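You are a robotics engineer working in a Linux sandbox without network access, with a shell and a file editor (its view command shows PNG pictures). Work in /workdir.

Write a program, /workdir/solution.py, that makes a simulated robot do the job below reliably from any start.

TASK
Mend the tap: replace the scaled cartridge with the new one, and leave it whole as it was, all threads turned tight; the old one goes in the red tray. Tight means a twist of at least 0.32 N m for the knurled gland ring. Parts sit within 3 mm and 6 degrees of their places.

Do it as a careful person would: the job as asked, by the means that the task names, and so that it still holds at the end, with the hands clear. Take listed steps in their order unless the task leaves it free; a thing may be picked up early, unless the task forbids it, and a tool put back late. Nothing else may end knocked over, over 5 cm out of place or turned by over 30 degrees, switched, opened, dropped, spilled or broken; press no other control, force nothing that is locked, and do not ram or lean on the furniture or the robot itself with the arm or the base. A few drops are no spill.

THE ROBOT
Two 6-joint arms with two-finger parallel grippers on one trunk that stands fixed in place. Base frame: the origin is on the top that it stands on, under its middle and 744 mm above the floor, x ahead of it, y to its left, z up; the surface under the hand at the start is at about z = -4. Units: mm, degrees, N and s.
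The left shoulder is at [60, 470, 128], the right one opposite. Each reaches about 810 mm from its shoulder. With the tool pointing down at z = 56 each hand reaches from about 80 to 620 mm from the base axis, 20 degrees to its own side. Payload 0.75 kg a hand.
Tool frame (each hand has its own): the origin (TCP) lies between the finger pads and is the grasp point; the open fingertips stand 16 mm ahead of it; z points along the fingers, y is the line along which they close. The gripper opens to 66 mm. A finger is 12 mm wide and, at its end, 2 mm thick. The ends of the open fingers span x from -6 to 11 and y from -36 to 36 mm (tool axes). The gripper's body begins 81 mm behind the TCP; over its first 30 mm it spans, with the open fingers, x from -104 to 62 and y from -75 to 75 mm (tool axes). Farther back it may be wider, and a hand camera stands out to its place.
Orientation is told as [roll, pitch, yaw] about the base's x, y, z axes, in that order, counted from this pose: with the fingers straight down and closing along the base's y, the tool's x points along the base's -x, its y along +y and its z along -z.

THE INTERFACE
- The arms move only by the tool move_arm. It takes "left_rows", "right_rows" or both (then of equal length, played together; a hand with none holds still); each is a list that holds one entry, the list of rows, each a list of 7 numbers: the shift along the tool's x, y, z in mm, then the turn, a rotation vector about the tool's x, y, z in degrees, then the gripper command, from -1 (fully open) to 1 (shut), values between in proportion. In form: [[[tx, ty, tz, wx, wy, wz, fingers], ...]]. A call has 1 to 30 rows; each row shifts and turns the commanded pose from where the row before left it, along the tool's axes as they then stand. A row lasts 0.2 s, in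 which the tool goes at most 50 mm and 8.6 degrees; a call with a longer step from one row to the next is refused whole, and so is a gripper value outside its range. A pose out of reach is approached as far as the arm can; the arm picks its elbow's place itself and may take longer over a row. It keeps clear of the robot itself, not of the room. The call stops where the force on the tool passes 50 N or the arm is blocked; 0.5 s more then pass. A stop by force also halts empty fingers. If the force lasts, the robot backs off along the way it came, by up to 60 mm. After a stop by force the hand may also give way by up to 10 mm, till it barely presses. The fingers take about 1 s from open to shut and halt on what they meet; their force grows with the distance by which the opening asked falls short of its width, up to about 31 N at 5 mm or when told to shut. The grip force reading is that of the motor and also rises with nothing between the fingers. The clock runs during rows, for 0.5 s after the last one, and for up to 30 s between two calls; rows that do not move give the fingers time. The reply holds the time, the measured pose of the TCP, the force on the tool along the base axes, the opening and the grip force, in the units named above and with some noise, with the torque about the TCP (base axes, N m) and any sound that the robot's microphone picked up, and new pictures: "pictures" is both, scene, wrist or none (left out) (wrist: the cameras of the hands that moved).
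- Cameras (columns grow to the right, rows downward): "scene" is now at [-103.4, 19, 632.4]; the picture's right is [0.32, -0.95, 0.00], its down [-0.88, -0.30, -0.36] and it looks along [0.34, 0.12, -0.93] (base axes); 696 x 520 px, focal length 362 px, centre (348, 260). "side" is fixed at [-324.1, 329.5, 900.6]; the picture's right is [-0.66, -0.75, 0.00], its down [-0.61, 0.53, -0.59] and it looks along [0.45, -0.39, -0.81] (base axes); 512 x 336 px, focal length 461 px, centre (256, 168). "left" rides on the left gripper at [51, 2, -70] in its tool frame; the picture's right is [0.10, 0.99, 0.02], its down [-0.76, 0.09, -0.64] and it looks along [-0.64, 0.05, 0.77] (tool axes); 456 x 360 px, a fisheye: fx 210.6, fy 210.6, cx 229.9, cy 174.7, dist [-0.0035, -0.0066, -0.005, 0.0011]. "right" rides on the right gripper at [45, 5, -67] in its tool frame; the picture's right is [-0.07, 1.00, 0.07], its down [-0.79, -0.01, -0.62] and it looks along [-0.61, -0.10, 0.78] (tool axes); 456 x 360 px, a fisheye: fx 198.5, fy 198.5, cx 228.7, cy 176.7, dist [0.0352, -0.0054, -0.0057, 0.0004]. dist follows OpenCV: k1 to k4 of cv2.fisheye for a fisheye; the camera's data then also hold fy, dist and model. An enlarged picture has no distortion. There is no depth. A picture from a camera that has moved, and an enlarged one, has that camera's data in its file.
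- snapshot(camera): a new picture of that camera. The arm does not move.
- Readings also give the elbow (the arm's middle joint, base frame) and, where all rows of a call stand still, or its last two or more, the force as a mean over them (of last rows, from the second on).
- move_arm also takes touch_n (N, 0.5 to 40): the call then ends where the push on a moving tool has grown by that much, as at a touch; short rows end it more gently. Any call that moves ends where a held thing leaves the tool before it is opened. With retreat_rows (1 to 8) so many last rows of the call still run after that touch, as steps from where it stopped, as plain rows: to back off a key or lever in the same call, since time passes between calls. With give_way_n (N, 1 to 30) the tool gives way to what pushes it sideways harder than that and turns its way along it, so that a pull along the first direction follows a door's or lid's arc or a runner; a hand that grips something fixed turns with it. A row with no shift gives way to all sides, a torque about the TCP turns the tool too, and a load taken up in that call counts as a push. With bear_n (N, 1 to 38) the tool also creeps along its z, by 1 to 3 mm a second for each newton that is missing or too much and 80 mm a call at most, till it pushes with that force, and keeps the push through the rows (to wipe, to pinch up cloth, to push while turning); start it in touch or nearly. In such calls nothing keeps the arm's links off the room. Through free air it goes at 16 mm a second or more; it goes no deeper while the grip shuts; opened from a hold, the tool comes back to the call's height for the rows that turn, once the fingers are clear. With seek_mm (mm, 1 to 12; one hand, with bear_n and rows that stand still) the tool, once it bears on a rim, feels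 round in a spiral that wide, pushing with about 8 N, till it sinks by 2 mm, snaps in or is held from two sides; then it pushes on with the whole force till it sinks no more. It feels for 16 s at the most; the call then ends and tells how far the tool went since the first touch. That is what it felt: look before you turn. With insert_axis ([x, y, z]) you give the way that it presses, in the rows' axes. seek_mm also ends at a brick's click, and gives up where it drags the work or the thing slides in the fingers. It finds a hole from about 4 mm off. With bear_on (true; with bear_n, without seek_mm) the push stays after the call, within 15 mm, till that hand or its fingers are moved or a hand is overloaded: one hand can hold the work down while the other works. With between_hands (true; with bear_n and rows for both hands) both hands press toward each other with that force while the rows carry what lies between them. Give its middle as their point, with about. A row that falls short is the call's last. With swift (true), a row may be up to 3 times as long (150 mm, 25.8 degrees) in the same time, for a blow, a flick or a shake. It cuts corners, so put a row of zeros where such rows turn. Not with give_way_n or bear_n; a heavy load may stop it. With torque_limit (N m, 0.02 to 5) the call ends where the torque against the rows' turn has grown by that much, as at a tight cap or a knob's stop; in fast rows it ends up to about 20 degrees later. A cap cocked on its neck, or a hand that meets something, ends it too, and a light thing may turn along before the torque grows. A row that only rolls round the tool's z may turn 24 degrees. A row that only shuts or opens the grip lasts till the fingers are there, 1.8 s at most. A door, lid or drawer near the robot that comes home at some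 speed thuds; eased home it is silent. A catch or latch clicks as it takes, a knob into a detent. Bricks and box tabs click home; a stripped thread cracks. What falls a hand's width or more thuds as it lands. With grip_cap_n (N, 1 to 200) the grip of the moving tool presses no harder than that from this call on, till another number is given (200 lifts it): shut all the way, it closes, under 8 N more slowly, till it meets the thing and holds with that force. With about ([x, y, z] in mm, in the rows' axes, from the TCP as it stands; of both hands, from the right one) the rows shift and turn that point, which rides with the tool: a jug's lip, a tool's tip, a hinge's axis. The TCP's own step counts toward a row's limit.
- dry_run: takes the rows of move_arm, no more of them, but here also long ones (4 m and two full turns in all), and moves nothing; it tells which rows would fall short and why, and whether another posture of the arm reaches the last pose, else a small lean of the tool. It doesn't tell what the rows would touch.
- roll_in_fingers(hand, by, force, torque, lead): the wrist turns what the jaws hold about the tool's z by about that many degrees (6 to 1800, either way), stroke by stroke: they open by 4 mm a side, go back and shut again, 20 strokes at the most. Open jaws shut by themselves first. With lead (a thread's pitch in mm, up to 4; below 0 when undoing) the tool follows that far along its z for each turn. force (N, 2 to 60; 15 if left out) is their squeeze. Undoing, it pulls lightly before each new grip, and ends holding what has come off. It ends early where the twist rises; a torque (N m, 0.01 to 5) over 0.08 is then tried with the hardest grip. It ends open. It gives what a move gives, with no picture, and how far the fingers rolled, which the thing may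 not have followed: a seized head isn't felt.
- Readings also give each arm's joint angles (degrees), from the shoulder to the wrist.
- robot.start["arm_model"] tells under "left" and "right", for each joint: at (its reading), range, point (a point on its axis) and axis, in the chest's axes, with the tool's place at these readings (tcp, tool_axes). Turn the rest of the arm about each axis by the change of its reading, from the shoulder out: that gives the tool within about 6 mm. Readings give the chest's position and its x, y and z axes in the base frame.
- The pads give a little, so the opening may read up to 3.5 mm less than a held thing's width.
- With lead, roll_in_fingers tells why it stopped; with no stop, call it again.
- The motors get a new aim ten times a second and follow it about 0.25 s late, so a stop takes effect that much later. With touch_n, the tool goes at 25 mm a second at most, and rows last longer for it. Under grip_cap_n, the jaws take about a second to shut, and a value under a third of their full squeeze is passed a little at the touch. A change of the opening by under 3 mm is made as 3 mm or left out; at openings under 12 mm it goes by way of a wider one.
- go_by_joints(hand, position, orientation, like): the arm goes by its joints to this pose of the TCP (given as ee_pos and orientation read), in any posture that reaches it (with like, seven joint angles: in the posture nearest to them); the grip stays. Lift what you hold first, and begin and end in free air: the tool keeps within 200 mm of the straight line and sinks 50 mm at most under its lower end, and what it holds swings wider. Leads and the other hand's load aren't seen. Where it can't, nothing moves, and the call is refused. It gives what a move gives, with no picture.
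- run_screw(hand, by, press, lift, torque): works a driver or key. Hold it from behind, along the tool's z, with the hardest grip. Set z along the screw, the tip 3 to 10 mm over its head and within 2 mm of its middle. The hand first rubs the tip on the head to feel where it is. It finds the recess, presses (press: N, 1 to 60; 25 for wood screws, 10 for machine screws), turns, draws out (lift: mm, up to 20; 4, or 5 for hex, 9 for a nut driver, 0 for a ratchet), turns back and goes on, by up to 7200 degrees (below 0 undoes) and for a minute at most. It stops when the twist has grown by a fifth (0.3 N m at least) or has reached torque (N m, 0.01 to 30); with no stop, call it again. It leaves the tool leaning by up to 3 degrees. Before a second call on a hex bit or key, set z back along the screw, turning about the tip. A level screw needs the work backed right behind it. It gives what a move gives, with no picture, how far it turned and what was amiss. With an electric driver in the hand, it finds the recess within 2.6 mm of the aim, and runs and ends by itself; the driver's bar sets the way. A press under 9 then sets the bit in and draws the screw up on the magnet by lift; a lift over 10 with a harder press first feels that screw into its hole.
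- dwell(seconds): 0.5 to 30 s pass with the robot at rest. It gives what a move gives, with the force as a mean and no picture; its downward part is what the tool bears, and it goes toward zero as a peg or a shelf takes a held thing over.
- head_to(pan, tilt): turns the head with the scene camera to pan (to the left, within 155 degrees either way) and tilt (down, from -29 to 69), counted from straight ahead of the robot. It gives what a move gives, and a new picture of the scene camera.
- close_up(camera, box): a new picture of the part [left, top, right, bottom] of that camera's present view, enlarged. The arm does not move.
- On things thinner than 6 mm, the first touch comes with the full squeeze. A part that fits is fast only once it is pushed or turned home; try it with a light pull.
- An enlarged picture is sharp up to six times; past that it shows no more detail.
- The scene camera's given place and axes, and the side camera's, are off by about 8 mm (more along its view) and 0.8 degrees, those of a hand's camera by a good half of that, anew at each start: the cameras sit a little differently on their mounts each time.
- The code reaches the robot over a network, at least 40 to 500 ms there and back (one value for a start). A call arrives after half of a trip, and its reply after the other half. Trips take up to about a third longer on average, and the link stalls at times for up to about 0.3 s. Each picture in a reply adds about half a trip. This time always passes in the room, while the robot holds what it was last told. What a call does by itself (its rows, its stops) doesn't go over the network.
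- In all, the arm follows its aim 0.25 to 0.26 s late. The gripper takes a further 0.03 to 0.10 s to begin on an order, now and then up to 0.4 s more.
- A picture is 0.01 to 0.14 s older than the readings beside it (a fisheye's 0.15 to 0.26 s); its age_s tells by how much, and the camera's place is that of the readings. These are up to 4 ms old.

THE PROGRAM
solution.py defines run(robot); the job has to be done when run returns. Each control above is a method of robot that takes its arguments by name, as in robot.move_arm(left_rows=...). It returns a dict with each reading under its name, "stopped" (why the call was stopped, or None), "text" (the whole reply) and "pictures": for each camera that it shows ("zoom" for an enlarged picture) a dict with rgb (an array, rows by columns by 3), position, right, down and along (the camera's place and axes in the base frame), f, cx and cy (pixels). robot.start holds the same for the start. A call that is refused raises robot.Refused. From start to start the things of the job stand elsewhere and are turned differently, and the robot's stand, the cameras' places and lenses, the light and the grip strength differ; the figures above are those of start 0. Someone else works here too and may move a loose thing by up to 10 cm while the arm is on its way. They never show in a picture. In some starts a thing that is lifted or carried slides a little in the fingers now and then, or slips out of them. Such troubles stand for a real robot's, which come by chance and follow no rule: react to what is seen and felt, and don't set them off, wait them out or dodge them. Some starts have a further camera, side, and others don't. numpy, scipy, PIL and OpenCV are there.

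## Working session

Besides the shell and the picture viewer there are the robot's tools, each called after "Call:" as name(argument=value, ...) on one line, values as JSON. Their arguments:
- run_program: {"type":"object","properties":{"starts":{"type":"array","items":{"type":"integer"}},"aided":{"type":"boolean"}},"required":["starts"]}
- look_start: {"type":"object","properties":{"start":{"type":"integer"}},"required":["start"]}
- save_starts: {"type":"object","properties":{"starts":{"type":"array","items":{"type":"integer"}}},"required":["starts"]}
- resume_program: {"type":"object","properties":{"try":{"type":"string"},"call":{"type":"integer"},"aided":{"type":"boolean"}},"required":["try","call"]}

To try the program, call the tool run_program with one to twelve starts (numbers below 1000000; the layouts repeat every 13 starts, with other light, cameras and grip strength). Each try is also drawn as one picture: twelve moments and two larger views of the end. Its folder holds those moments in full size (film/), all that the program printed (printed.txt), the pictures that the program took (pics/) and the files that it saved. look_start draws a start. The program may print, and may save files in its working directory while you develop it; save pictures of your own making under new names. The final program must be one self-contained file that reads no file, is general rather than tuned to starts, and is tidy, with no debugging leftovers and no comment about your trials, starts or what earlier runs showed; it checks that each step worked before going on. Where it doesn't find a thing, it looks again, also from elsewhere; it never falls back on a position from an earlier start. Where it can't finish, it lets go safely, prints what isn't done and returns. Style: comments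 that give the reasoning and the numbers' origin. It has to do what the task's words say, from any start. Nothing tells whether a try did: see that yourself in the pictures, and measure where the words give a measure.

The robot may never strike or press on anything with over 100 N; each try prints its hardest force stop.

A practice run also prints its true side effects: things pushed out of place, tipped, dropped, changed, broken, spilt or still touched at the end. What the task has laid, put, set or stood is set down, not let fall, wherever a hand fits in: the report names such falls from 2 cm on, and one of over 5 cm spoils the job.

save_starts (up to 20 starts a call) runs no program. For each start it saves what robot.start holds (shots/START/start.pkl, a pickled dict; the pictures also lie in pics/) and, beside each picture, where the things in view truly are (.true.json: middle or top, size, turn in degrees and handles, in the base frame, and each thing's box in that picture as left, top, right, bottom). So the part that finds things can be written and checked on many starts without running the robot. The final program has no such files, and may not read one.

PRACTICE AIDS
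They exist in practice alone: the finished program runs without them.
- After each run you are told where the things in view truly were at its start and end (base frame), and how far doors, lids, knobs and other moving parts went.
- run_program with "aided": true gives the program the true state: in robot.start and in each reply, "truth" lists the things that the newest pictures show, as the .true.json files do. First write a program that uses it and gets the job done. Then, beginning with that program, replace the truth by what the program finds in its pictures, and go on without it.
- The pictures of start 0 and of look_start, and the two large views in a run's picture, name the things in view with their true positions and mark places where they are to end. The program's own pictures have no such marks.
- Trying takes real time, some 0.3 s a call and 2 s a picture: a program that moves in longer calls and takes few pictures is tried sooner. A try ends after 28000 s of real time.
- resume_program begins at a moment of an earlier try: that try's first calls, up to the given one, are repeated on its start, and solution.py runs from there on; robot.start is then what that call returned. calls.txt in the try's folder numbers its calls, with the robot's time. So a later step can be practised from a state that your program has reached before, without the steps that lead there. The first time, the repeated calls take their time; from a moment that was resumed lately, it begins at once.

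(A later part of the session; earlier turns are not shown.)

```bash
cd /workdir && cat src/30_tapfit.py src/35_parts.py src/50_survey.py
```

```text
# ---------------------------------------------------------------- the tap as a gauge
# The tap's frame: origin on the table under the pillar, x along the spout.
# Sizes were measured in close-ups and hold for a knob 40 mm wide; the whole
# tap is some percent larger or smaller, and that scale is found each time.

BLOCK_X, BLOCK_Y, BLOCK_TOP = (-52.3, 118.9), (-52.3, 52.3), 25.5
LABEL_X, LABEL_Y = (33.3, 100.5), (26.5, 45.9)
KNOB_EDGE = (20.0, 136.3)  # radius and height of the seated knob's upper edge
RIM = (17.0, 97.0)  # and of the threaded mouth of the bore
FLANGE = 100.0  # the height of a seated cartridge's flange
PILLAR = np.vstack([circle(27, 25), circle(26, 106), circle(23, 143)])
SPOUT = np.array([[x, y, z] for x in (0, 98) for y in (-11, 11) for z in (46, 88)])

# Hue, its spread and least saturation, after balancing on the table's grey.
WOOD = (38, 24, 0.14)
BLUE = (218, 35, 0.4)
BRASS = (42, 25, 0.4)
VERDIGRIS = (120, 55, 0.06)
RED = (0, 19, 0.5)


def corners_of(xs, ys):
    return np.array([(xs[0], ys[0]), (xs[1], ys[0]), (xs[1], ys[1]), (xs[0], ys[1])])


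def tap_edges(eye, with_knob):
    """Points and directions of the edges across which wood ends or the knob begins."""
    edges = []
    block = corners_of(BLOCK_X, BLOCK_Y)
    for first, last in zip(block, np.roll(block, -1, 0)):
        outward = np.array([last[1] - first[1], first[0] - last[0]])
        height = 0 if (eye[:2] - first) @ outward > 0 else BLOCK_TOP  # is that side in view?
        edges.append(line_points([*first, height], [*last, height], 40))
    label = corners_of(LABEL_X, LABEL_Y)[::-1]
    for first, last in zip(label, np.roll(label, -1, 0)):
        edges.append(line_points([*first, BLOCK_TOP], [*last, BLOCK_TOP], int(length(last - first) / 3)))
    if with_knob:
        near = np.degrees(np.arccos(min(1, KNOB_EDGE[0] / length(eye[:2])))) + 10
        far_arc = bearing(eye) + np.linspace(near, 360 - near, 40)
        edges.append((circle(*KNOB_EDGE, far_arc), circle(1, 0, far_arc - 90)))
    return joined(edges)


def sight_tap(picture, frame, with_knob, reaches, hidden):
    """Fits the camera's pose to those of the tap's edges that nothing hides."""
    def edges_from(frame):
        points, tangents = tap_edges(frame[:3, 3], with_knob)
        pixels = picture.pixels(points, frame)
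        behind_tap = (sample(picture.covered([PILLAR, SPOUT], frame), pixels) > 0) & (points[:, 2] <= BLOCK_TOP)
        free = ~behind_tap & (sample(hidden, pixels) == 0)
        return points[free], tangents[free]

    warmth = picture.rgb[..., 0] - picture.rgb[..., 2]
    return fit_edges(picture, warmth, edges_from, frame, np.full(6, 20), reaches)


def aim_at_block(picture, frame):
    """Swings the camera's pose so that the block's outline covers most wood."""
    box = np.array([[*corner, z] for corner in corners_of(BLOCK_X, BLOCK_Y) for z in (0, BLOCK_TOP)])
    block = picture.covered([box], frame)[::4, ::4]
    border = cv2.dilate(block, np.ones((9, 9), np.uint8))
    template = (2.0 * block - border) * (1 - picture.covered([PILLAR, SPOUT], frame)[::4, ::4])
    reach = int(picture.f * 0.25 / 4)  # readings and mount are off by 12 degrees at the most
    wood = np.pad(picture.coloured(WOOD)[::4, ::4].astype(np.float32), reach)
    match = cv2.matchTemplate(wood, template.astype(np.float32), cv2.TM_CCORR)
    shift = 4.0 * (np.array(cv2.minMaxLoc(match)[3]) - reach)
    middle = picture.pixels(box.mean(0), frame) - picture.centre
    seen, expected = unit([*(middle + shift), picture.f]), unit([*middle, picture.f])
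    return frame @ pose(axes=turn(np.degrees(np.cross(seen, expected))))


def tap_guesses(picture, table):
    """Poses of the tap, best first: a blue blob with the block's wood round its foot."""
    wood = cv2.blur(picture.coloured(WOOD).astype(np.float32), (3, 3))
    x, y = grid(np.arange(-80, 148, 6), np.arange(-81, 82, 6)).T
    on_block = (x > BLOCK_X[0]) & (x < BLOCK_X[1]) & (abs(y) < BLOCK_Y[1])
    points = np.c_[x, y, np.full(len(x), BLOCK_TOP)]
    _, _, stats, middles = cv2.connectedComponentsWithStats(picture.coloured(BLUE).astype(np.uint8))
    guesses = []
    for middle in middles[1:][stats[1:, cv2.CC_STAT_AREA] > 60]:
        place = picture.on_level(middle, table + KNOB_EDGE[1] - 7)
        frames = [pose([*place[:2], table], turn(UP * yaw)) for yaw in range(0, 360, 3)]
        woods = [sample(wood, picture.pixels(carry(frame, points))) for frame in frames]
        scores = [seen[on_block].mean() - seen[~on_block].mean() for seen in woods]
        guesses.append((max(scores), frames[int(np.argmax(scores))]))
    return [frame for score, frame in sorted(guesses, key=lambda g: -g[0]) if score > 0.25]


# A finger's outline from the hand's camera, in the tool's frame with y counted
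# from the pad: its back, its end and its inner edge. Measured at several openings.
FINGER_EDGES = np.array([[(11.5, 8.8, 0), (8.1, 1.8, 16.5)], [(8.1, 0, 16.5), (-1.8, 0, 16.5)],
                         [(-1.8, 0, 16.5), (-8.2, 1.8, 0)]])
TIP, PAD = 16.5, 5.0  # how far the tips are ahead of the TCP, and of where the pads bear


def sight_fingers(picture, mount, width):
    """Fits the camera's pose on the hand to the black fingertips."""
    left = [line_points(*(edge + [0, width / 2, 0]), 15) for edge in FINGER_EDGES]
    edges = joined(left + [(points * [1, -1, 1], tangents * [-1, 1, -1]) for points, tangents in left])
    darkness = -np.minimum(picture.value, 0.9)
    shifts = grid(*[np.arange(-18, 19, 1.5)] * 2, np.arange(-21, 22, 3)) @ mount[:3, :3].T
    mount = shift_onto(picture, darkness, edges, mount, shifts, 6)
    return fit_edges(picture, darkness, lambda _: edges, mount, [9, 9, 9, 0.3, 0.3, 0.3], (10, 6, 4))


# ---------------------------------------------------------------- the loose parts

class Part:
    """A turned part. Its frame has the origin under its middle and z along its axis.

    `profile` gives radius and height from foot to top, `marks` the clear
    circles on its faces and `seams` those round its side. `tilt` is that of
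    the toppled part, `seat` the height of its foot in the tap, and `hold` the
    radius and height at which the fingertips take it as it stands: as far
    down as they can get, since it may slide a centimetre in them. `face` is a
    model of its top alone, for when its side mirrors the table and does not show.
    `mouth` is the radius of the opening in its foot, if it can rest upside down.
    """

    def __init__(self, name, colour, scale, profile, marks, seat, hold, seams=(), tilt=90, mouth=0, face=None):
        self.name, self.colour, self.seat, self.mouth = name, colour, seat * scale, mouth * scale
        self.profile, self.marks, self.seams = (np.array(sizes) * scale for sizes in (profile, marks, seams))
        self.radius, self.height = self.profile.max(0)
        self.is_cartridge = self.height > 2 * self.radius
        self.standing_hold, self.top_is_free = np.array(hold) * scale, True
        self.toppled, self.upturned = pose(axes=turn(UP * 180)) @ self.propped(tilt), self.propped(180)
        self.frame = None  # where it was last seen or left
        self.face = face

    def propped(self, tilt):
        """Its frame when it touches the ground with its middle over the origin and its top tilted toward x."""
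        frame = pose(axes=turn([0, tilt, 0])) @ pose(-UP * self.height / 2)
        return raised(frame, -carry(frame, np.vstack(self.solids()))[:, 2].min())

    @property
    def stands(self):
        return self.frame is None or bool(self.frame[2, 2] > 0.5)

    @property
    def lies(self):
        return not self.stands and bool(self.frame[2, 2] > -0.5)

    @property
    def attitude(self):
        return np.eye(4) if self.stands else self.toppled if self.lies else self.upturned

    @property
    def ground(self):
        return self.frame @ inverse(self.attitude)

    def grip_circle(self):
        """The radius and height at which to take it as it is.

        A lying cartridge's top is mostly clear of whatever it has rolled against; if not, its neck will do.
        """
        if not (self.stands or self.is_cartridge):
            return self.radius, self.height / 2 - PAD
        return self.profile[-1] - [0, PAD + 2] if self.lies and self.top_is_free else self.standing_hold

    @property
    def width(self):
        return 2 * self.grip_circle()[0]

    @property
    def hold(self):
        return self.grip_circle()[1]

    @property
    def pivot(self):
        """Where the pads bear on it; it can tilt about that."""
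        return pose(UP * (self.hold + PAD))

    def tilted(self, frame, angle):
        return frame @ self.pivot @ pose(axes=turn([0, angle, 0])) @ inverse(self.pivot)

    def rests_at(self, place):
        """Its frames when at rest there: it stands, or may have turned over or toppled any way."""
        ends = [pose(place), pose(place) @ self.upturned] if self.mouth else [pose(place)]
        return ends + [pose(place, turn(UP * yaw)) @ self.toppled for yaw in range(0, 360, 15)]

    def patches(self, picture):
        """The mask of what could be this part. Chrome has no colour, but the ring has a hole."""
        mask = picture.coloured(self.colour) if self.colour else picture.holes()
        if self.colour not in (BLUE, BRASS):
            mask &= ndimage.maximum_filter(picture.saturation, 5) < 0.4
        return ndimage.binary_closing(mask, iterations=2).astype(np.uint8)

    def is_twin(self, picture, mask):
        """Whether the mask covers the other cartridge: 0.6 or more of the new one shows brass, 0.1 of the old."""
        brass = picture.coloured(BRASS)[mask].sum() > 0.3 * mask.sum()
        return self.colour == (VERDIGRIS if brass else BRASS)

    def is_reversed(self, picture, frame):
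        """Whether its other end faces the camera.

        The knob's foot is blue where its top has a steel cap. The ring's mouth
        has a sharpness of over 0.8, the same circle on its top of under 0.5.
        """
        facing, angles = unit(frame[:3, 3])[2], np.arange(0, 360, 4)
        if not self.mouth or abs(facing) < 0.7:
            return False
        rim = circle(self.mouth, self.height * (facing > 0), angles)
        if self.colour:
            foot = sample(picture.coloured(self.colour).astype(np.uint8), picture.pixels(rim, frame)).mean()
        else:
            foot = sharpness_along(picture, (rim, circle(1, 0, angles + 90)), frame)
        return (foot > 0.6) == (facing > 0)

    def solids(self):
        return [np.vstack([circle(*rim, np.arange(0, 360, 6)) for rim in rims])
                for rims in zip(self.profile, self.profile[1:])]

    def edges(self, picture, frame, hidden):
        """Its outline and its marks, but for what the mask `hidden` covers."""
        eye = frame[:3, 3]

        def rim(radius, height):
            angles = np.arange(0, 360, 75 / radius)  # a point every 1.3 mm
            return circle(radius, height, angles), circle(np.sign(eye[2] - height), 0, angles + 90)

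        edges = [rim(*size) for size in self.profile]
        for (radius, low), (upper, high) in zip(self.profile, self.profile[1:]):
            if radius == upper < length(eye[:2]) and high - low > 5:
                side = np.degrees(np.arccos(radius / length(eye[:2])))
                left, right = circle(radius, 0, bearing(eye) + np.array([-side, side]))
                edges += [line_points(right + UP * low, right + UP * high, 10),
                          line_points(left + UP * high, left + UP * low, 10)]
        solids = self.solids()

        def outside(edge, mask, gap):
            pixels, normals = edge_normals(picture, *edge, frame)
            free = sample(mask, pixels + gap * normals) == 0
            return edge[0][free], edge[1][free]

        edges = [outside(joined(edges), picture.covered(solids, frame), 1.5)]
        for radius, height in self.marks:
            if unit(eye - UP * height)[2] > (0.5 if self.is_cartridge else 0.15):  # wide faces show even aslant
                above = [solid for solid in solids if solid[:, 2].mean() > height + 2]
                edges.append(outside(rim(radius, height), picture.covered(above, frame), 0))
        if self.mouth and unit(eye)[2] < -0.7:
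            edges.append(rim(self.mouth, 0))
        if abs(unit(eye)[2]) < 0.7:  # seen from the side, the near third of each seam shows
            for radius, height in self.seams:
                near = bearing(eye) + np.arange(-60, 61, 48 / radius)
                edges.append((circle(radius, height, near), circle(1, 0, near + 90)))
        return outside(joined(edges), hidden, 0)


def parts_at(scale):
    """The knob, the ring and the old and the new cartridge, as measured in close-ups."""
    cartridge = dict(profile=[(10.8, 0), (10.8, 4), (11.9, 4), (11.9, 28.7), (15.2, 28.7), (15.2, 31.9),
                              (9.5, 31.9), (9.5, 46.7), (3.6, 46.7), (3.6, 62.1)],
                     marks=[(3.6, 62.1), (9.5, 46.7)], seams=[(11.9, 4)], tilt=82, seat=68.1, hold=(9.4, 34.3))
    ring = dict(name="the gland ring", colour=None, scale=scale, seat=89, hold=(23, 0.5), mouth=18.3)
    return (Part("the knob", BLUE, scale,
                 profile=[(19.7, 0), (19.7, 15), (20, 15), (20, 19.7), (16.1, 23.8), (8.4, 24.3)],
                 marks=[(8.5, 23.8)], seams=[(20, 15)], seat=116.5, hold=(19.5, 2), tilt=87, mouth=5.5),
            Part(**ring, profile=[(22.8, 0), (22.8, 14.2), (21.3, 16)],
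                 marks=[(10.2, 16), (22.8, 14.2)], seams=[(22.8, 0), (22.8, 11.4), (22.8, 14.4)],
                 face=Part(**ring, profile=[(21.3, 15.9), (21.3, 16)], marks=[(10.2, 16)])),
            Part("the old cartridge", VERDIGRIS, scale, **cartridge),
            Part("the new cartridge", BRASS, scale, **cartridge))


def fingertips(tool, width):
    return carry(tool, [[0, width / 2, TIP], [0, -width / 2, TIP]])


def finger_solids(width):
    """Both fingers in the tool's frame, out to where they leave the camera's view."""
    back, _, inner = FINGER_EDGES
    left = np.array([back[1], inner[0], 4 * back[0] - 3 * back[1], 4 * inner[1] - 3 * inner[0],
                     (4 * back[0] - 3 * back[1]) * [1, 0, 1]]) + [0, width / 2, 0]
    return [left, left * [1, -1, 1]]


# ---------------------------------------------------------------- the survey

class Survey:
    """Finds together where the tap is and how the arms and the cameras are off.

    The tap is screwed down, so each picture of its block gives a camera's true
    pose. Joint offsets and a camera's seat on its bracket explain these poses
    to about 0.3 mm and 0.1 degrees.
    """

    # How far each unknown may be off: the tap's x, y, z, yaw and scale (%); a
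    # camera's shift and turn in its own axes; an arm's joint offsets.
    SPREADS = {"tap": [50, 50, 7, 30, 3], "scene": [7, 7, 15, 0.7, 0.7, 0.7],
               "left": [5, 5, 9, 0.4, 0.4, 0.4, 0.8, 0.8, 0.8, 3, 2, 2],
               "right": [5, 5, 9, 0.4, 0.4, 0.4, 0.8, 0.8, 0.8, 3, 2, 2]}

    def __init__(self, robot, arms):
        self.robot, self.arms = robot, arms
        self.first_guess = self.tap = pose(UP * -4.0)  # the table is at about -4
        self.scale, self.scene_seat = 1.0, np.eye(4)
        self.spreads = np.concatenate(list(self.SPREADS.values()))
        self.unknowns = np.zeros(len(self.spreads))
        self.sightings = []
        self.head = robot.start["pictures"]["scene"]

    @property
    def table(self):
        return self.tap[2, 3]

    def on_tap(self, points):
        return carry(self.tap, np.asarray(points, float) * self.scale)

    def from_tap(self, frame):
        """A pose in the frame and at the scale of the tap's model."""
        out = inverse(self.tap) @ frame
        out[:3, 3] /= self.scale
        return out

    def adopt(self, unknowns):
        self.unknowns = unknowns
        tap, scene, left, right = np.split(unknowns, [5, 11, 23])
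        self.tap = self.first_guess @ pose(tap[:3], turn(UP * tap[3]))
        self.scale = 1 + tap[4] / 100
        self.scene_seat = nudge(scene)
        for arm, own in ((self.arms["left"], left), (self.arms["right"], right)):
            arm.mount, arm.offsets = arm.told_mount @ nudge(own[:6]), own[6:]

    def camera(self, name, state=None):
        """A camera's true pose, now or in an earlier state of the head or the motors."""
        if name == "scene":
            return (told_frame(self.head) if state is None else state) @ self.scene_seat
        arm = self.arms[name]
        return arm.chain((arm.motors if state is None else state) + arm.offsets)[0] @ arm.mount

    def misses(self, unknowns):
        """How far the unknowns are from zero and the sightings from what they predict, in standard deviations."""
        self.adopt(unknowns)
        out = [unknowns / self.spreads]
        for name, state, seen, weight in self.sightings:
            expected = self.arms[name].mount if state is None else self.from_tap(self.camera(name, state))
            off = expected @ inverse(seen)
            out.append(weight @ np.r_[off[:3, 3], turn_vector(off)])
        return np.concatenate(out)

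    def add(self, name, state, fit, doubt):
        """Takes in a fit of edges, if it is good; `doubt` is what the model leaves over."""
        seen, information, share = fit
        if share < 0.7:
            return False
        spread = np.linalg.inv(information) + np.diag(np.repeat(doubt, 3)) ** 2
        self.sightings.append((name, state, seen, np.linalg.cholesky(np.linalg.inv(spread)).T))
        self.adopt(least_squares(self.misses, self.unknowns, x_scale=self.spreads,
                                 loss="soft_l1", f_scale=3, max_nfev=20, ftol=1e-4).x)
        return True

    def overview(self, pan):
        self.head = self.robot.head_to(pan=pan, tilt=68)["pictures"]["scene"]
        return Picture(self.head, self.camera("scene"))

    def close_up(self, name, points):
        """An enlarged picture that takes in these points."""
        frame = self.camera(name)
        seen = carry(inverse(frame), points)
        flat = np.clip(seen[:, :2] / np.maximum(seen[:, 2:], 1), -1.3, 1.3)
        window = np.array([flat.min(0), flat.max(0)])
        lens = self.head if name == "scene" else self.arms[name].lens
        box = window
        if name != "scene":
            # The robot shows what spans the box's corners once the fisheye's
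            # bend (radius = angle, near enough) is taken out.
            box = np.arctan(window)
            for _ in range(12):
                corners = corners_of(*box.T)
                corners = unit(corners) * np.tan(np.minimum(length(corners), 1.3))[:, None]
                box = box + 0.25 * (window - [corners.min(0), corners.max(0)]).clip(-0.3, 0.3)
        size = np.array(lens["rgb"].shape[1::-1])
        box = box * lens["f"] + [lens["cx"], lens["cy"]]
        low = np.clip(box[0], 0, size - 24)
        high = np.clip(box[1], low + 24, size)
        data = self.robot.close_up(camera=name, box=[int(v) for v in (*low, *high)])["pictures"]["zoom"]
        return Picture(data, frame)

    def sight(self, name, with_knob=False, rough=False):
        """Looks at the block and, if its edges fit, adds what that tells."""
        margin = 35 if rough else 10
        outline = [[x, y, z] for x in (BLOCK_X[0] - margin, BLOCK_X[1] + margin)
                   for y in (BLOCK_Y[0] - margin, BLOCK_Y[1] + margin) for z in (0, BLOCK_TOP)]
        picture = self.close_up(name, self.on_tap(np.vstack([outline, PILLAR]) if with_knob else outline))
        guess = self.from_tap(picture.frame)
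        if rough:
            guess = aim_at_block(picture, guess)
        reaches = (30, 20, 12, 6, 3) if rough else (12, 6, 3)
        state = told_frame(self.head) if name == "scene" else self.arms[name].motors
        return self.add(name, state, sight_tap(picture, guess, with_knob, reaches, picture.black()), [0.25, 0.1])

    def find_tap(self):
        """Begins the survey with the head's camera, which turns aside for another look if need be."""
        self.sightings = []
        for pan in (0, -30, 30):
            for guess in tap_guesses(self.overview(pan), self.table):
                for yaw in (0, 10, -10):
                    self.first_guess = guess @ pose(axes=turn(UP * yaw))
                    self.adopt(np.zeros(len(self.spreads)))
                    if self.sight("scene", with_knob=True, rough=True):
                        if pan:
                            self.overview(0)
                        return
        raise Trouble("the tap is nowhere to be seen")

    def sight_fingers(self, arm, share):
        picture = self.close_up(arm.side, carry(arm.tool, grid([-20, 25], [-42, 42], [0, 30])))
        fit = sight_fingers(picture, arm.mount, arm.width)
        return fit[2] > share and self.add(arm.side, None, fit, [0.2, 2])
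```

```bash
cd /workdir && cat src/40_arm.py src/70_job.py
```

```text
# ---------------------------------------------------------------- an arm

JOINTS = [0, 1, 3, 4, 5, 6]  # the third of the seven readings is no joint
OPENING, UPPER_ARM = 66.0, 300.0
DRAWN_IN = [-15, 105, 0, 90]  # the middle joints with the hand upright, 280 mm out and 230 mm high
HARDEST = 45.0  # N as read; the robot stops itself at 50
STIFFNESS = np.array([0.75, 4.6, 4.0, 0.18, 0.65, 0.18])  # N m per degree that a motor trails
# As measured in pictures, the hand is a cross: the fingers' rail, a housing, the camera, and the wrist behind.
HAND = np.vstack([lattice((-35, 30), (-76, 76), (-103, -68)), lattice((-114, -35), (-34, 34), (-135, -95)),
                  lattice((30, 72), (-25, 25), (-92, -58)), lattice((-32, 32), (-32, 32), (-250, -103))])
MAST_FOOT, MAST_AXIS = UP * 100, unit([-1, 0, 3])  # it leans back from its motor, which stands on the origin


def room_at_mast(tools):
    """The hand's least distance in these poses from the head's mast (32 mm thick) and its motor (70 mm)."""
    points = np.vstack([carry(tool, HAND) for tool in tools]) - MAST_FOOT
    from_motor = np.maximum(length(points[:, :2]) - 35, points[:, 2] - 20)
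    from_mast = length(points - np.outer(np.maximum(points @ MAST_AXIS, 0), MAST_AXIS)) - 16
    return min(from_motor.min(), from_mast.min())


class Arm:
    """Moves one hand to true poses.

    The true joint angles are the motors' plus `offsets`, which the survey
    finds. Friction lets each motor trail its command by up to a degree; these
    lags are learnt for both directions and added to the commands.
    """

    def __init__(self, robot, side):
        self.robot, self.side = robot, side
        model, chest = robot.start["arm_model"][side], np.array(robot.start["chest position"])
        # The left arm's readings are mirrored; counted this way, both arms are alike.
        self.signs = np.array([-1, 1, 1, -1, 1, -1]) if side == "left" else np.ones(6)
        self.at = np.array(model["at"])[JOINTS] * self.signs
        self.ranges = np.array(model["range"])[JOINTS]
        self.points = np.array(model["point"])[JOINTS] + chest
        self.axes = unit(np.array(model["axis"])[JOINTS]) * self.signs[:, None]
        self.tool_at = pose(model["tcp"] + chest,
                            Rotation.from_matrix(np.array(model["tool_axes"]).T).as_matrix())
        self.shoulder = self.points[1]
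        self.offsets = np.zeros(6)
        # First values of the lags in degrees, as measured in free air: with gravity, and against the motion.
        self.sag = np.array([0, -0.9, 0, 0, -0.2, 0])
        self.friction = np.array([0.1, 0.85, 0.4, 0.14, 0.25, 0.25])
        self.grip, self.last_sound = -1.0, ""
        self.note(robot.start)
        self.command = self.read
        self.lens = robot.start["pictures"][side]
        self.told_mount = inverse(self.read) @ told_frame(self.lens)
        self.mount = self.told_mount

    def chain(self, angles):
        """The tool's pose at these joint angles, and its change per degree of each."""
        frame, points, axes = np.eye(4), [], []
        for point, axis, angle in zip(self.points, self.axes, angles - self.at):
            points.append(carry(frame, point))
            axes.append(frame[:3, :3] @ axis)
            spin = turn(axis * angle)
            frame = frame @ pose(point - spin @ point, spin)
        tool = frame @ self.tool_at
        return tool, np.hstack([np.radians(np.cross(axes, tool[:3, 3] - points)), axes]).T

    def solve(self, goal, angles):
        """Joint angles near `angles` that give the pose, or None."""
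        for _ in range(40):
            tool, rates = self.chain(angles)
            miss = np.r_[goal[:3, 3] - tool[:3, 3], turn_vector(goal @ inverse(tool))]
            if abs(miss).max() < 1e-3:
                return angles
            step = np.linalg.lstsq(rates, miss, rcond=1e-4)[0]
            angles = angles + step * min(1, 25 / abs(step).max())
        return None

    def motors_for(self, goal, near):
        angles = self.solve(goal, near + self.offsets)
        if angles is None:
            raise Trouble(f"the {self.side} hand cannot reach {goal[:3, 3].round()}")
        return angles - self.offsets

    @property
    def tool(self):
        return self.chain(self.motors + self.offsets)[0]

    def note(self, reply):
        """Takes in this arm's readings from a reply."""
        def reading(name):
            return np.array(reply[f"{self.side}_{name}"], float)

        axes = Rotation.from_euler("xyz", reading("orientation"), degrees=True).as_matrix()
        self.read = pose(reading("ee_pos"), axes @ FINGERS_DOWN)
        told = reading("joint angles")[JOINTS] * self.signs
        solved = self.solve(self.read, told)  # the pose is read more finely than the angles
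        self.motors = told if solved is None else solved
        self.force, self.torque = reading("force"), reading("ft_torque")
        self.width = float(reading("gripper_width"))
        self.stopped, self.text = reply["stopped"], reply["text"]
        self.last_sound = "".join(line for line in self.text.splitlines() if "heard" in line) or self.last_sound

    def rows(self, commands):
        steps = [inverse(last) @ command for last, command in zip([self.command, *commands], commands)]
        return {f"{self.side}_rows": [[[*s[:3, 3].tolist(), *turn_vector(s).tolist(), self.grip] for s in steps]]}

    def send(self, commands, **options):
        """Runs through commanded poses, one to a row, till a call is stopped."""
        for first in range(0, len(commands), 30):
            batch = commands[first:first + 30]
            self.note(self.robot.move_arm(**self.rows(batch), **options))
            self.command = batch[-1]
            if self.stopped:
                self.command = self.read
                if "torque_limit" in options and "torque" in self.stopped:
                    return
                raise (Overload if "passed its limit" in self.stopped else Trouble)(self.stopped)
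            if "out of reach" in self.text:
                self.by_joints(self.read, self.motors)
                raise Trouble(f"the {self.side} arm fell short")

    def drive(self, postures, load=None, **options):
        """Runs through motor angles, one posture to a row, leading each joint by its lag.

        `load` is the upward force in N that the tool is to exert; it is given,
        be it 0, whenever the tool touches something.
        """
        extra = self.chain(postures[-1])[1][2] * np.degrees(1e-3) * (load or 0) / STIFFNESS
        ways, commands = np.zeros(6), []
        for last, posture in zip([self.motors, *postures], postures):
            ways = np.clip(ways + (posture - last) / 0.2, -1, 1)
            commands.append(self.chain(posture + self.sag + ways * self.friction + extra)[0])
        # Under a heavy load the last command lies more than one row away.
        self.send(steps_to(self.command, commands[0], 45, 8)[:-1] + commands + commands[-1:], **options)
        if load is None and not self.stopped:
            short = np.clip(postures[-1] - self.motors, -1, 1)
            self.sag = self.sag + 0.25 * short
            self.friction = np.maximum(self.friction + 0.12 * short * ways, 0)

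    def line(self, goal, step=25.0, **options):
        """Goes straight to a true pose, `step` mm to a row at the most."""
        postures = [self.motors]
        for tool in steps_to(self.tool, goal, step, 6):
            postures.append(self.motors_for(tool, postures[-1]))
        self.drive(postures[1:], **options)

    def posture_for(self, goal):
        """Motor angles for a true pose, with the elbow up and clear of the joints' ends; or None."""
        heading = bearing(carry(goal, [0, 0, -200]) - self.shoulder)  # of the wrist
        roll = wrapped(heading + 90 - bearing(goal[:3, 1]))
        angles = self.solve(goal, np.array([heading, 10, 100, 0, 70, roll]))
        if angles is None:
            return None
        motors = wrapped(angles - self.offsets)
        inside = (motors > self.ranges[:, 0] + 5).all() and (motors < self.ranges[:, 1] - 5).all()
        # A straight elbow or wrist cannot be steered, and the room may end just beyond the left arm's stand.
        outboard = UPPER_ARM * np.sin(np.radians(motors[:2])).prod() * (self.side == "left")
        return motors if inside and motors[2] > 32 and motors[4] > 15 and outboard < 125 else None

    def swing(self, route):
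        """Goes from posture to posture by turning all joints evenly, in rows of up to 30 mm and 7 degrees."""
        postures = [self.motors]
        for end in route:
            start = postures[-1]
            tools = [self.chain(angles)[0] for angles in np.linspace(start, end, 9)]
            steps = [inverse(first) @ last for first, last in zip(tools, tools[1:])]
            count = int(8 * max(max(length(s[:3, 3]) / 30, length(turn_vector(s)) / 7) for s in steps)) + 1
            shares = np.r_[0.3, np.arange(1, count), count - 0.3, count] / count  # eased at both ends
            postures += [start + share * (end - start) for share in shares]
        self.drive(postures[1:])

    def can_run(self, postures):
        """Asks the robot whether it would keep clear of itself on the way through these postures."""
        paces = [12, 40, 40, 40, 40, 40]  # degrees to a row; such chords of the swing are 2 mm off its arc
        tools = [self.chain(angles)[0] for last, posture in zip([self.motors, *postures], postures)
                 for angles in np.linspace(last, posture, int((abs(posture - last) / paces).max()) + 2)[1:]]
        return "fall short" not in self.robot.dry_run(**self.rows(tools))["text"]

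    def routes(self, posture):
        """Lists of postures that lead to another one.

        The arm turns at the nearer of the two reaches, short of the leaflet. The
        wrist rolls on the way, or, to get past the head's mast, afterwards or
        first. Failing that, the arm draws in further.
        """
        now = self.motors
        for first, last in ((now, posture), (now, np.r_[posture[:5], now[5]]), (np.r_[now[:5], posture[5]], posture)):
            inner, outer = sorted([first, last],
                                  key=lambda angles: length(self.chain(angles)[0][:2, 3] - self.shoulder[:2]))
            stops = [now, first, np.r_[outer[0], inner[1:]], last, posture]
            yield [stop for before, stop in zip(stops, stops[1:]) if stop is not before]
        yield [np.r_[end[0], DRAWN_IN, end[5]] for end in (now, posture)] + [posture]

    def room_on(self, route):
        """The least room at the mast along a route; over 15 mm, more is no better."""
        stages = [np.linspace(last, posture, int(abs(posture - last).max() / 6) + 2)[1:]
                  for last, posture in zip([self.motors, *route], route)]
        return min(room_at_mast([self.chain(angles + self.offsets)[0] for angles in np.vstack(stages)]), 15)

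    def clear_route(self, posture, *onward, room=5):
        """A route with that much room, since the robot's own check leaves none; or None."""
        room = min(room, room_at_mast([self.tool]) - 1)
        return next((route for route in self.routes(posture)
                     if self.room_on(route) >= room and self.can_run([*route, *onward])), None)

    def go_to(self, goal):
        """Swings to a pose in the open. The robot's check cuts corners, so its no is not final."""
        routes = sorted(self.routes(self.posture_for(goal)), key=self.room_on, reverse=True)
        self.swing(next(filter(self.can_run, routes), routes[0]))

    def settle(self, goal, within):
        """Corrects the tool's place till it is `within` so many mm along its axes.

        Each move scatters by about 0.8 mm, so the bounds widen from try to try.
        """
        for ease in np.linspace(1, 2.5, 12):
            if length(carry(inverse(goal), self.tool[:3, 3]) / within) < ease:
                return
            if self.force[2] > 22:  # friction alone reads up to 15 N
                raise Trouble(f"the {self.side} hand has landed on something")
            self.line(goal, 3.0)

    def come_down(self, goal, within):
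        """Goes down to a pose. The first aim is high, since a long move may end 6 mm too low."""
        self.line(raised(goal, 6), 8)
        self.settle(goal, within)

    def rock(self, shift):
        """Rocks the tool to and fro, which lets a tight fit creep under a steady push or pull."""
        self.send([pose(shift * way) @ self.command for way in [1, 1, -1, -1] * 2 + [0]])

    def roll_to(self, angle, pace, **options):
        """Turns the wrist alone, `pace` degrees to a row at the most."""
        way = angle - self.motors[5]
        rolls = np.linspace(0, way, int(abs(way) / pace) + 2)[1:]
        self.send([self.command @ pose(axes=turn(UP * roll)) for roll in rolls], **options)

    def push(self, goal, most, step=1.5):
        """Works the tool up or down to a pose, or till a snap; gives the way left.

        The force asked of the soft joints grows while the tool does not advance,
        up to `most` N. Friction takes a part of that, and the reading caps it.
        """
        way = np.sign(goal[2, 3] - self.tool[2, 3])
        force = 0.0
        with contextlib.suppress(Overload):
            for _ in range(80):
                before = self.tool[2, 3]
                left = (goal[2, 3] - before) * way
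                if left < 0.4 or force > most or length(self.force) > HARDEST or "snap" in self.text:
                    break
                self.line(raised(goal, -way * max(left - step, 0)), 2.0, load=way * force)
                gained = (self.tool[2, 3] - before) * way
                force = max(0.0, force + min(3.0, 3.0 * (0.7 * step - gained)))
        return (goal[2, 3] - self.tool[2, 3]) * way

    def by_joints(self, goal, posture):
        """Goes to a pose as the motors read it; afterwards the commanded pose is known."""
        angles = Rotation.from_matrix(goal[:3, :3] @ FINGERS_DOWN).as_euler("xyz", degrees=True)
        readings = np.insert(posture * self.signs, 2, 0)
        self.note(self.robot.go_by_joints(hand=self.side, position=goal[:3, 3].tolist(),
                                          orientation=angles.tolist(), like=readings.tolist()))
        self.command = self.read if self.stopped else goal

    def fingers(self, opening):
        self.grip = float(np.clip(1 - 2 * opening / OPENING, -1, 1))
        self.send([self.command] * 2)


# ---------------------------------------------------------------- the job

STROKE = 150.0  # the wrist rolls from this angle to its negative; its ends are at 175
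THREAD = 7.5  # how far the ring rises till it is off its thread
TIGHT = 0.55  # N m as read: the 0.32 asked for, the wrist's friction of up to 0.1 and a margin
FRICTION = 12.0  # N that the joints' friction may add to the reading as the hand rises
TRIES = 8  # for each step


class Job(Hands):
    """The steps. Each can begin anew from whatever a failed try has left."""

    def look_round(self):
        """Finds the tap, and gauges each arm by views of it from postures that differ as much as room allows."""
        survey = self.survey
        for arm in self.arms.values():
            self.rest(arm)
        survey.find_tap()
        near = self.nearest_arm(survey.tap[:3, 3])
        # Views as distance short of the tap, height, roll and lean.
        for arm, views in ((self.other_arm(near), [(60, 220, 0, -20), (110, 200, 70, 0)]),
                           (near, [(0, 230, 60, 0), (0, 185, -70, 0), (0, 180, 60, 0)])):
            self.use(arm)
            heading = bearing(survey.tap[:3, 3] - arm.shoulder)
            tap_seen, fingers_seen = False, survey.sight_fingers(arm, 0.95)
            for back, height, roll, lean in views:
                place = survey.on_tap(UP * height) - circle(back, 0, [heading])[0]
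                posture = arm.posture_for(tool_down(place, heading - roll, lean))
                route = posture is not None and arm.clear_route(posture)
                if route:
                    arm.swing(route)
                    fingers_seen = fingers_seen or survey.sight_fingers(arm, 0.9)
                    tap_seen |= survey.sight(arm.side, with_knob=True, rough=True)
            # Against something dark a part of the fingers' outline is lost; at a pinch that will do.
            if not (tap_seen and (fingers_seen or survey.sight_fingers(arm, 0.7))):
                raise Trouble(f"the {arm.side} hand's camera does not make out the tap and the fingers")
        self.parts = self.knob, self.ring, self.old, self.new = parts_at(survey.scale)
        for part in (self.knob, self.ring, self.old):
            part.frame = pose(self.seat(part))

    def is_off(self, part):
        """Whether a part is found somewhere off the tap."""
        left_in_tap = part.frame is not None and self.at_tap(part.frame)
        return not left_in_tap and self.find(part)

    def take_off(self, part, release):
        """Frees a part from the tap by calling `release`, and parks it on the table."""
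        spots = self.parking(self.nearest_arm(self.seat(part)))
        if not self.held:
            if self.is_off(part):
                return self.stand_up(part)
            release()
        self.set_down(spots)

    def pull_knob(self):
        self.take_off(self.knob, lambda: self.lift_off(self.grasp_in_tap(self.knob), 18))

    def undo_ring(self):
        self.take_off(self.ring, self.unscrew)

    def on_axis(self, height):
        """The tool as it is rolled, on the tap's axis, with the held part `height` over its seat."""
        tool = self.arm.tool
        return pose([*self.survey.tap[:2, 3], tool[2, 3] + height - self.height()], tool[:3, :3])

    def regrip_ring(self, roll):
        """Lets go, winds the wrist back to `roll` and takes the ring at the height that it has reached."""
        self.see_held()
        self.ring.frame[:3, 3] = self.seat(self.ring) + UP * max(self.height(), 0)
        self.let_go()
        self.arm.roll_to(roll, 22)
        grip = grip_on(self.ring, 0)
        self.arm.settle(self.ring.frame @ inverse(grip), GRASP)
        self.close_on(self.ring, grip)

    def ring_lifts(self):
        """Whether the held ring follows a light pull by 3 mm; on its thread it gives 1.5 at the most."""
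        arm, tool = self.arm, self.arm.tool
        for most in (8, 14):
            if arm.push(raised(tool, 6), most, 2) < 3:
                return True
            if arm.force[2] < -FRICTION - 2:
                break
        arm.line(tool, load=0)
        return False

    def unscrew(self):
        """Turns the ring till a light pull lifts it; that takes about four turns."""
        self.grasp_in_tap(self.ring, [STROKE])
        for _ in range(11):
            if self.height() > THREAD / 2 and self.ring_lifts():
                return self.lift_off(self.on_axis(0), 27)
            # A tight ring gives within these slow degrees; one that still binds is taken anew, not forced.
            self.arm.roll_to(STROKE - 20, 5)
            if self.arm.torque[2] > -TIGHT:
                self.arm.roll_to(-STROKE, 20, torque_limit=0.5)
            self.regrip_ring(STROKE)
        raise Trouble("the gland ring does not come free")

    def draw_old(self):
        """Works the old cartridge up till its seal is free, 22 mm over its seat.

        The seal may hold as hard as the pads do, so a plain pull could slip
        off. Rocked, it walks out; but under a hard pull the pads walk up its
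        neck too, and then go down for a new grip while the seal holds it.
        """
        seated = self.grasp_in_tap(self.old)
        arm, old = self.arm, self.old
        gripped_at, lead, strained = self.height(), 6, False
        for _ in range(40):
            before = self.height()
            if before > 26:
                return self.lift_off(raised(seated, arm.tool[2, 3] - seated[2, 3] - before), 38)
            if strained and gripped_at + 7 < before < 18:
                gripped_at, strained = self.press_flange(3), False
                old.frame[2, 3] = self.seat(old)[2] + gripped_at
                self.close_on(old, self.grip)
                continue
            arm.line(raised(seated, arm.tool[2, 3] - seated[2, 3] + lead), 2, load=0)
            strained |= arm.force[2] < -FRICTION - 6
            if self.height() < before + 2:
                arm.rock(old.frame[:3, 0] * 9)
            if self.height() < before + 2:
                lead = min(lead + 2, 14)
        raise Trouble("the old cartridge does not come loose")

    def bin_old(self):
        """Sets the old cartridge down in the tray; also one that has fallen into it, if the fingers can get at it."""
        filled = self.see_tray()
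        if filled and sum(self.in_tray(snag) for snag in self.snags) > 2:
            return
        if not (self.held or self.is_off(self.old)):
            if filled:
                return
            self.draw_old()
        self.fetch(self.old, self.nearest_arm(self.tray))
        self.set_down([self.tray])
        self.check_tray()

    def check_tray(self):
        if not self.see_tray():
            raise Trouble("the old cartridge is not in the tray")

    def bring(self, part, height, rolls=ROLLS):
        """Gets a part onto the tap's axis, held; gives the tool's pose for the part at its seat."""
        if not (self.held or self.is_off(part)):
            return self.grasp_in_tap(part, rolls)
        self.stand_up(part)
        self.fetch(part, self.nearest_arm(self.seat(part)))
        if part is self.ring and length(self.grip[:2, 2]) > 0.14:  # 8 degrees aslant, the wrist cannot turn it
            self.set_down(self.parking(self.arm))
            self.pick_up(part, [0])
        return self.offer(height, rolls)

    def insert_new(self):
        """Pushes the new cartridge home, no harder than its seal needs.

        The pads may slide down its neck, so the fingertips feel for the last of the way.
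        """
        seated = self.bring(self.new, 34)
        self.feel_in(seated, 19, 3)  # its body meets the rim 25 mm over the seat, its seal at 22
        if self.height() > 2 and self.arm.push(raised(seated, 2), 70, 2.5) > 18:
            raise Trouble("the new cartridge sticks at the rim")
        if self.press_flange(70) > 1.5:  # half of what the task allows
            raise Trouble("the new cartridge does not go home")
        self.arm.fingers(self.new.width + PLAY)
        self.rise()

    def tighten(self):
        """Turns on in small steps; whether the twist then reaches its mark."""
        twists = [0.0]
        while len(twists) < 25 and twists[-1] < TIGHT:
            self.arm.send([self.arm.command @ pose(axes=turn(UP * 3))])
            twists.append(self.arm.torque[2])
        # Pads that slip short of the mark have still done enough if they keep up 0.44 N m.
        return twists[-1] >= TIGHT or np.median(twists[-9:]) > 0.44

    def screw_ring(self):
        """Runs the ring down in strokes till it turns stiffly (it runs free at under 0.2 N m), then tightens it."""
        self.bring(self.ring, 30, [-STROKE])
        for _ in range(12):
            if self.height() > THREAD - 2:  # a light push helps the thread to catch
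                self.arm.push(self.on_axis(2), 6)
            self.arm.roll_to(STROKE, 10, torque_limit=0.2)
            stiff = self.arm.stopped or self.arm.torque[2] > 0.25
            self.regrip_ring(-STROKE)
            if stiff and self.tighten():
                break
        else:
            raise Trouble("the gland ring does not come tight")
        self.see_held()
        height, self.held = self.height(), None
        self.arm.fingers(OPENING)  # with the twist still on: easing the wrist first could turn the ring back
        self.rise()
        if height > 2.5:  # the task allows 3 mm
            self.unscrew()
            raise Trouble("the gland ring binds short of its seat")

    def push_knob(self):
        """Slides the knob onto the stem and presses on its top, since the pads would slip, till it snaps."""
        seated = self.bring(self.knob, 19)
        arm, knob = self.arm, self.knob
        self.feel_in(seated, 0, 7)
        self.let_go()
        top = self.tips_at(knob, knob.seat + knob.height)
        arm.line(raised(top, 16), 8)
        if "snap" not in arm.last_sound:
            arm.fingers(8)
            arm.settle(raised(top, 7), [2, 2, 3])
            arm.push(raised(top, -5), 60, 2.5)
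        self.rise()
        if "snap" not in arm.last_sound:
            raise Trouble("the knob does not snap home")

    def recover(self):
        """Gets the working hand up and clear. A part that is well into the tap is left there."""
        part = self.held
        if part and not self.still_held():
            part.frame = None
            self.let_go()
        elif part and self.at_tap(self.arm.tool) and self.height() < 10:
            self.let_go()
        self.rise()

    def withdraw(self):
        if self.held:
            self.set_down(self.parking(self.arm))
        self.rest(self.arm)


STEPS = [("find the tap", Job.look_round),
         ("take the knob off", Job.pull_knob),
         ("take the gland ring off", Job.undo_ring),
         ("put the old cartridge in the red tray", Job.bin_old),
         ("fit the new cartridge", Job.insert_new),
         ("screw the gland ring tight", Job.screw_ring),
         ("press the knob on", Job.push_knob),
         ("leave the old cartridge in the red tray", Job.check_tray)]


def succeeds(robot, job, step):
    """Does a step, beginning it anew after any trouble; whether it worked in the end."""
    for _ in range(TRIES):
        try:
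            step(job)
            return True
        except (Trouble, robot.Refused) as trouble:
            print("Trouble:", trouble)
            with contextlib.suppress(Trouble, robot.Refused):
                job.recover()
    return False


def run(robot):
    job = Job(robot)
    undone = list(itertools.dropwhile(lambda step: succeeds(robot, job, step[1]), STEPS))
    if not succeeds(robot, job, Job.withdraw):
        undone.append(("get the hands clear", None))
    print("Not done: " + "; ".join(name for name, _ in undone) if undone else "The tap is mended.")
```

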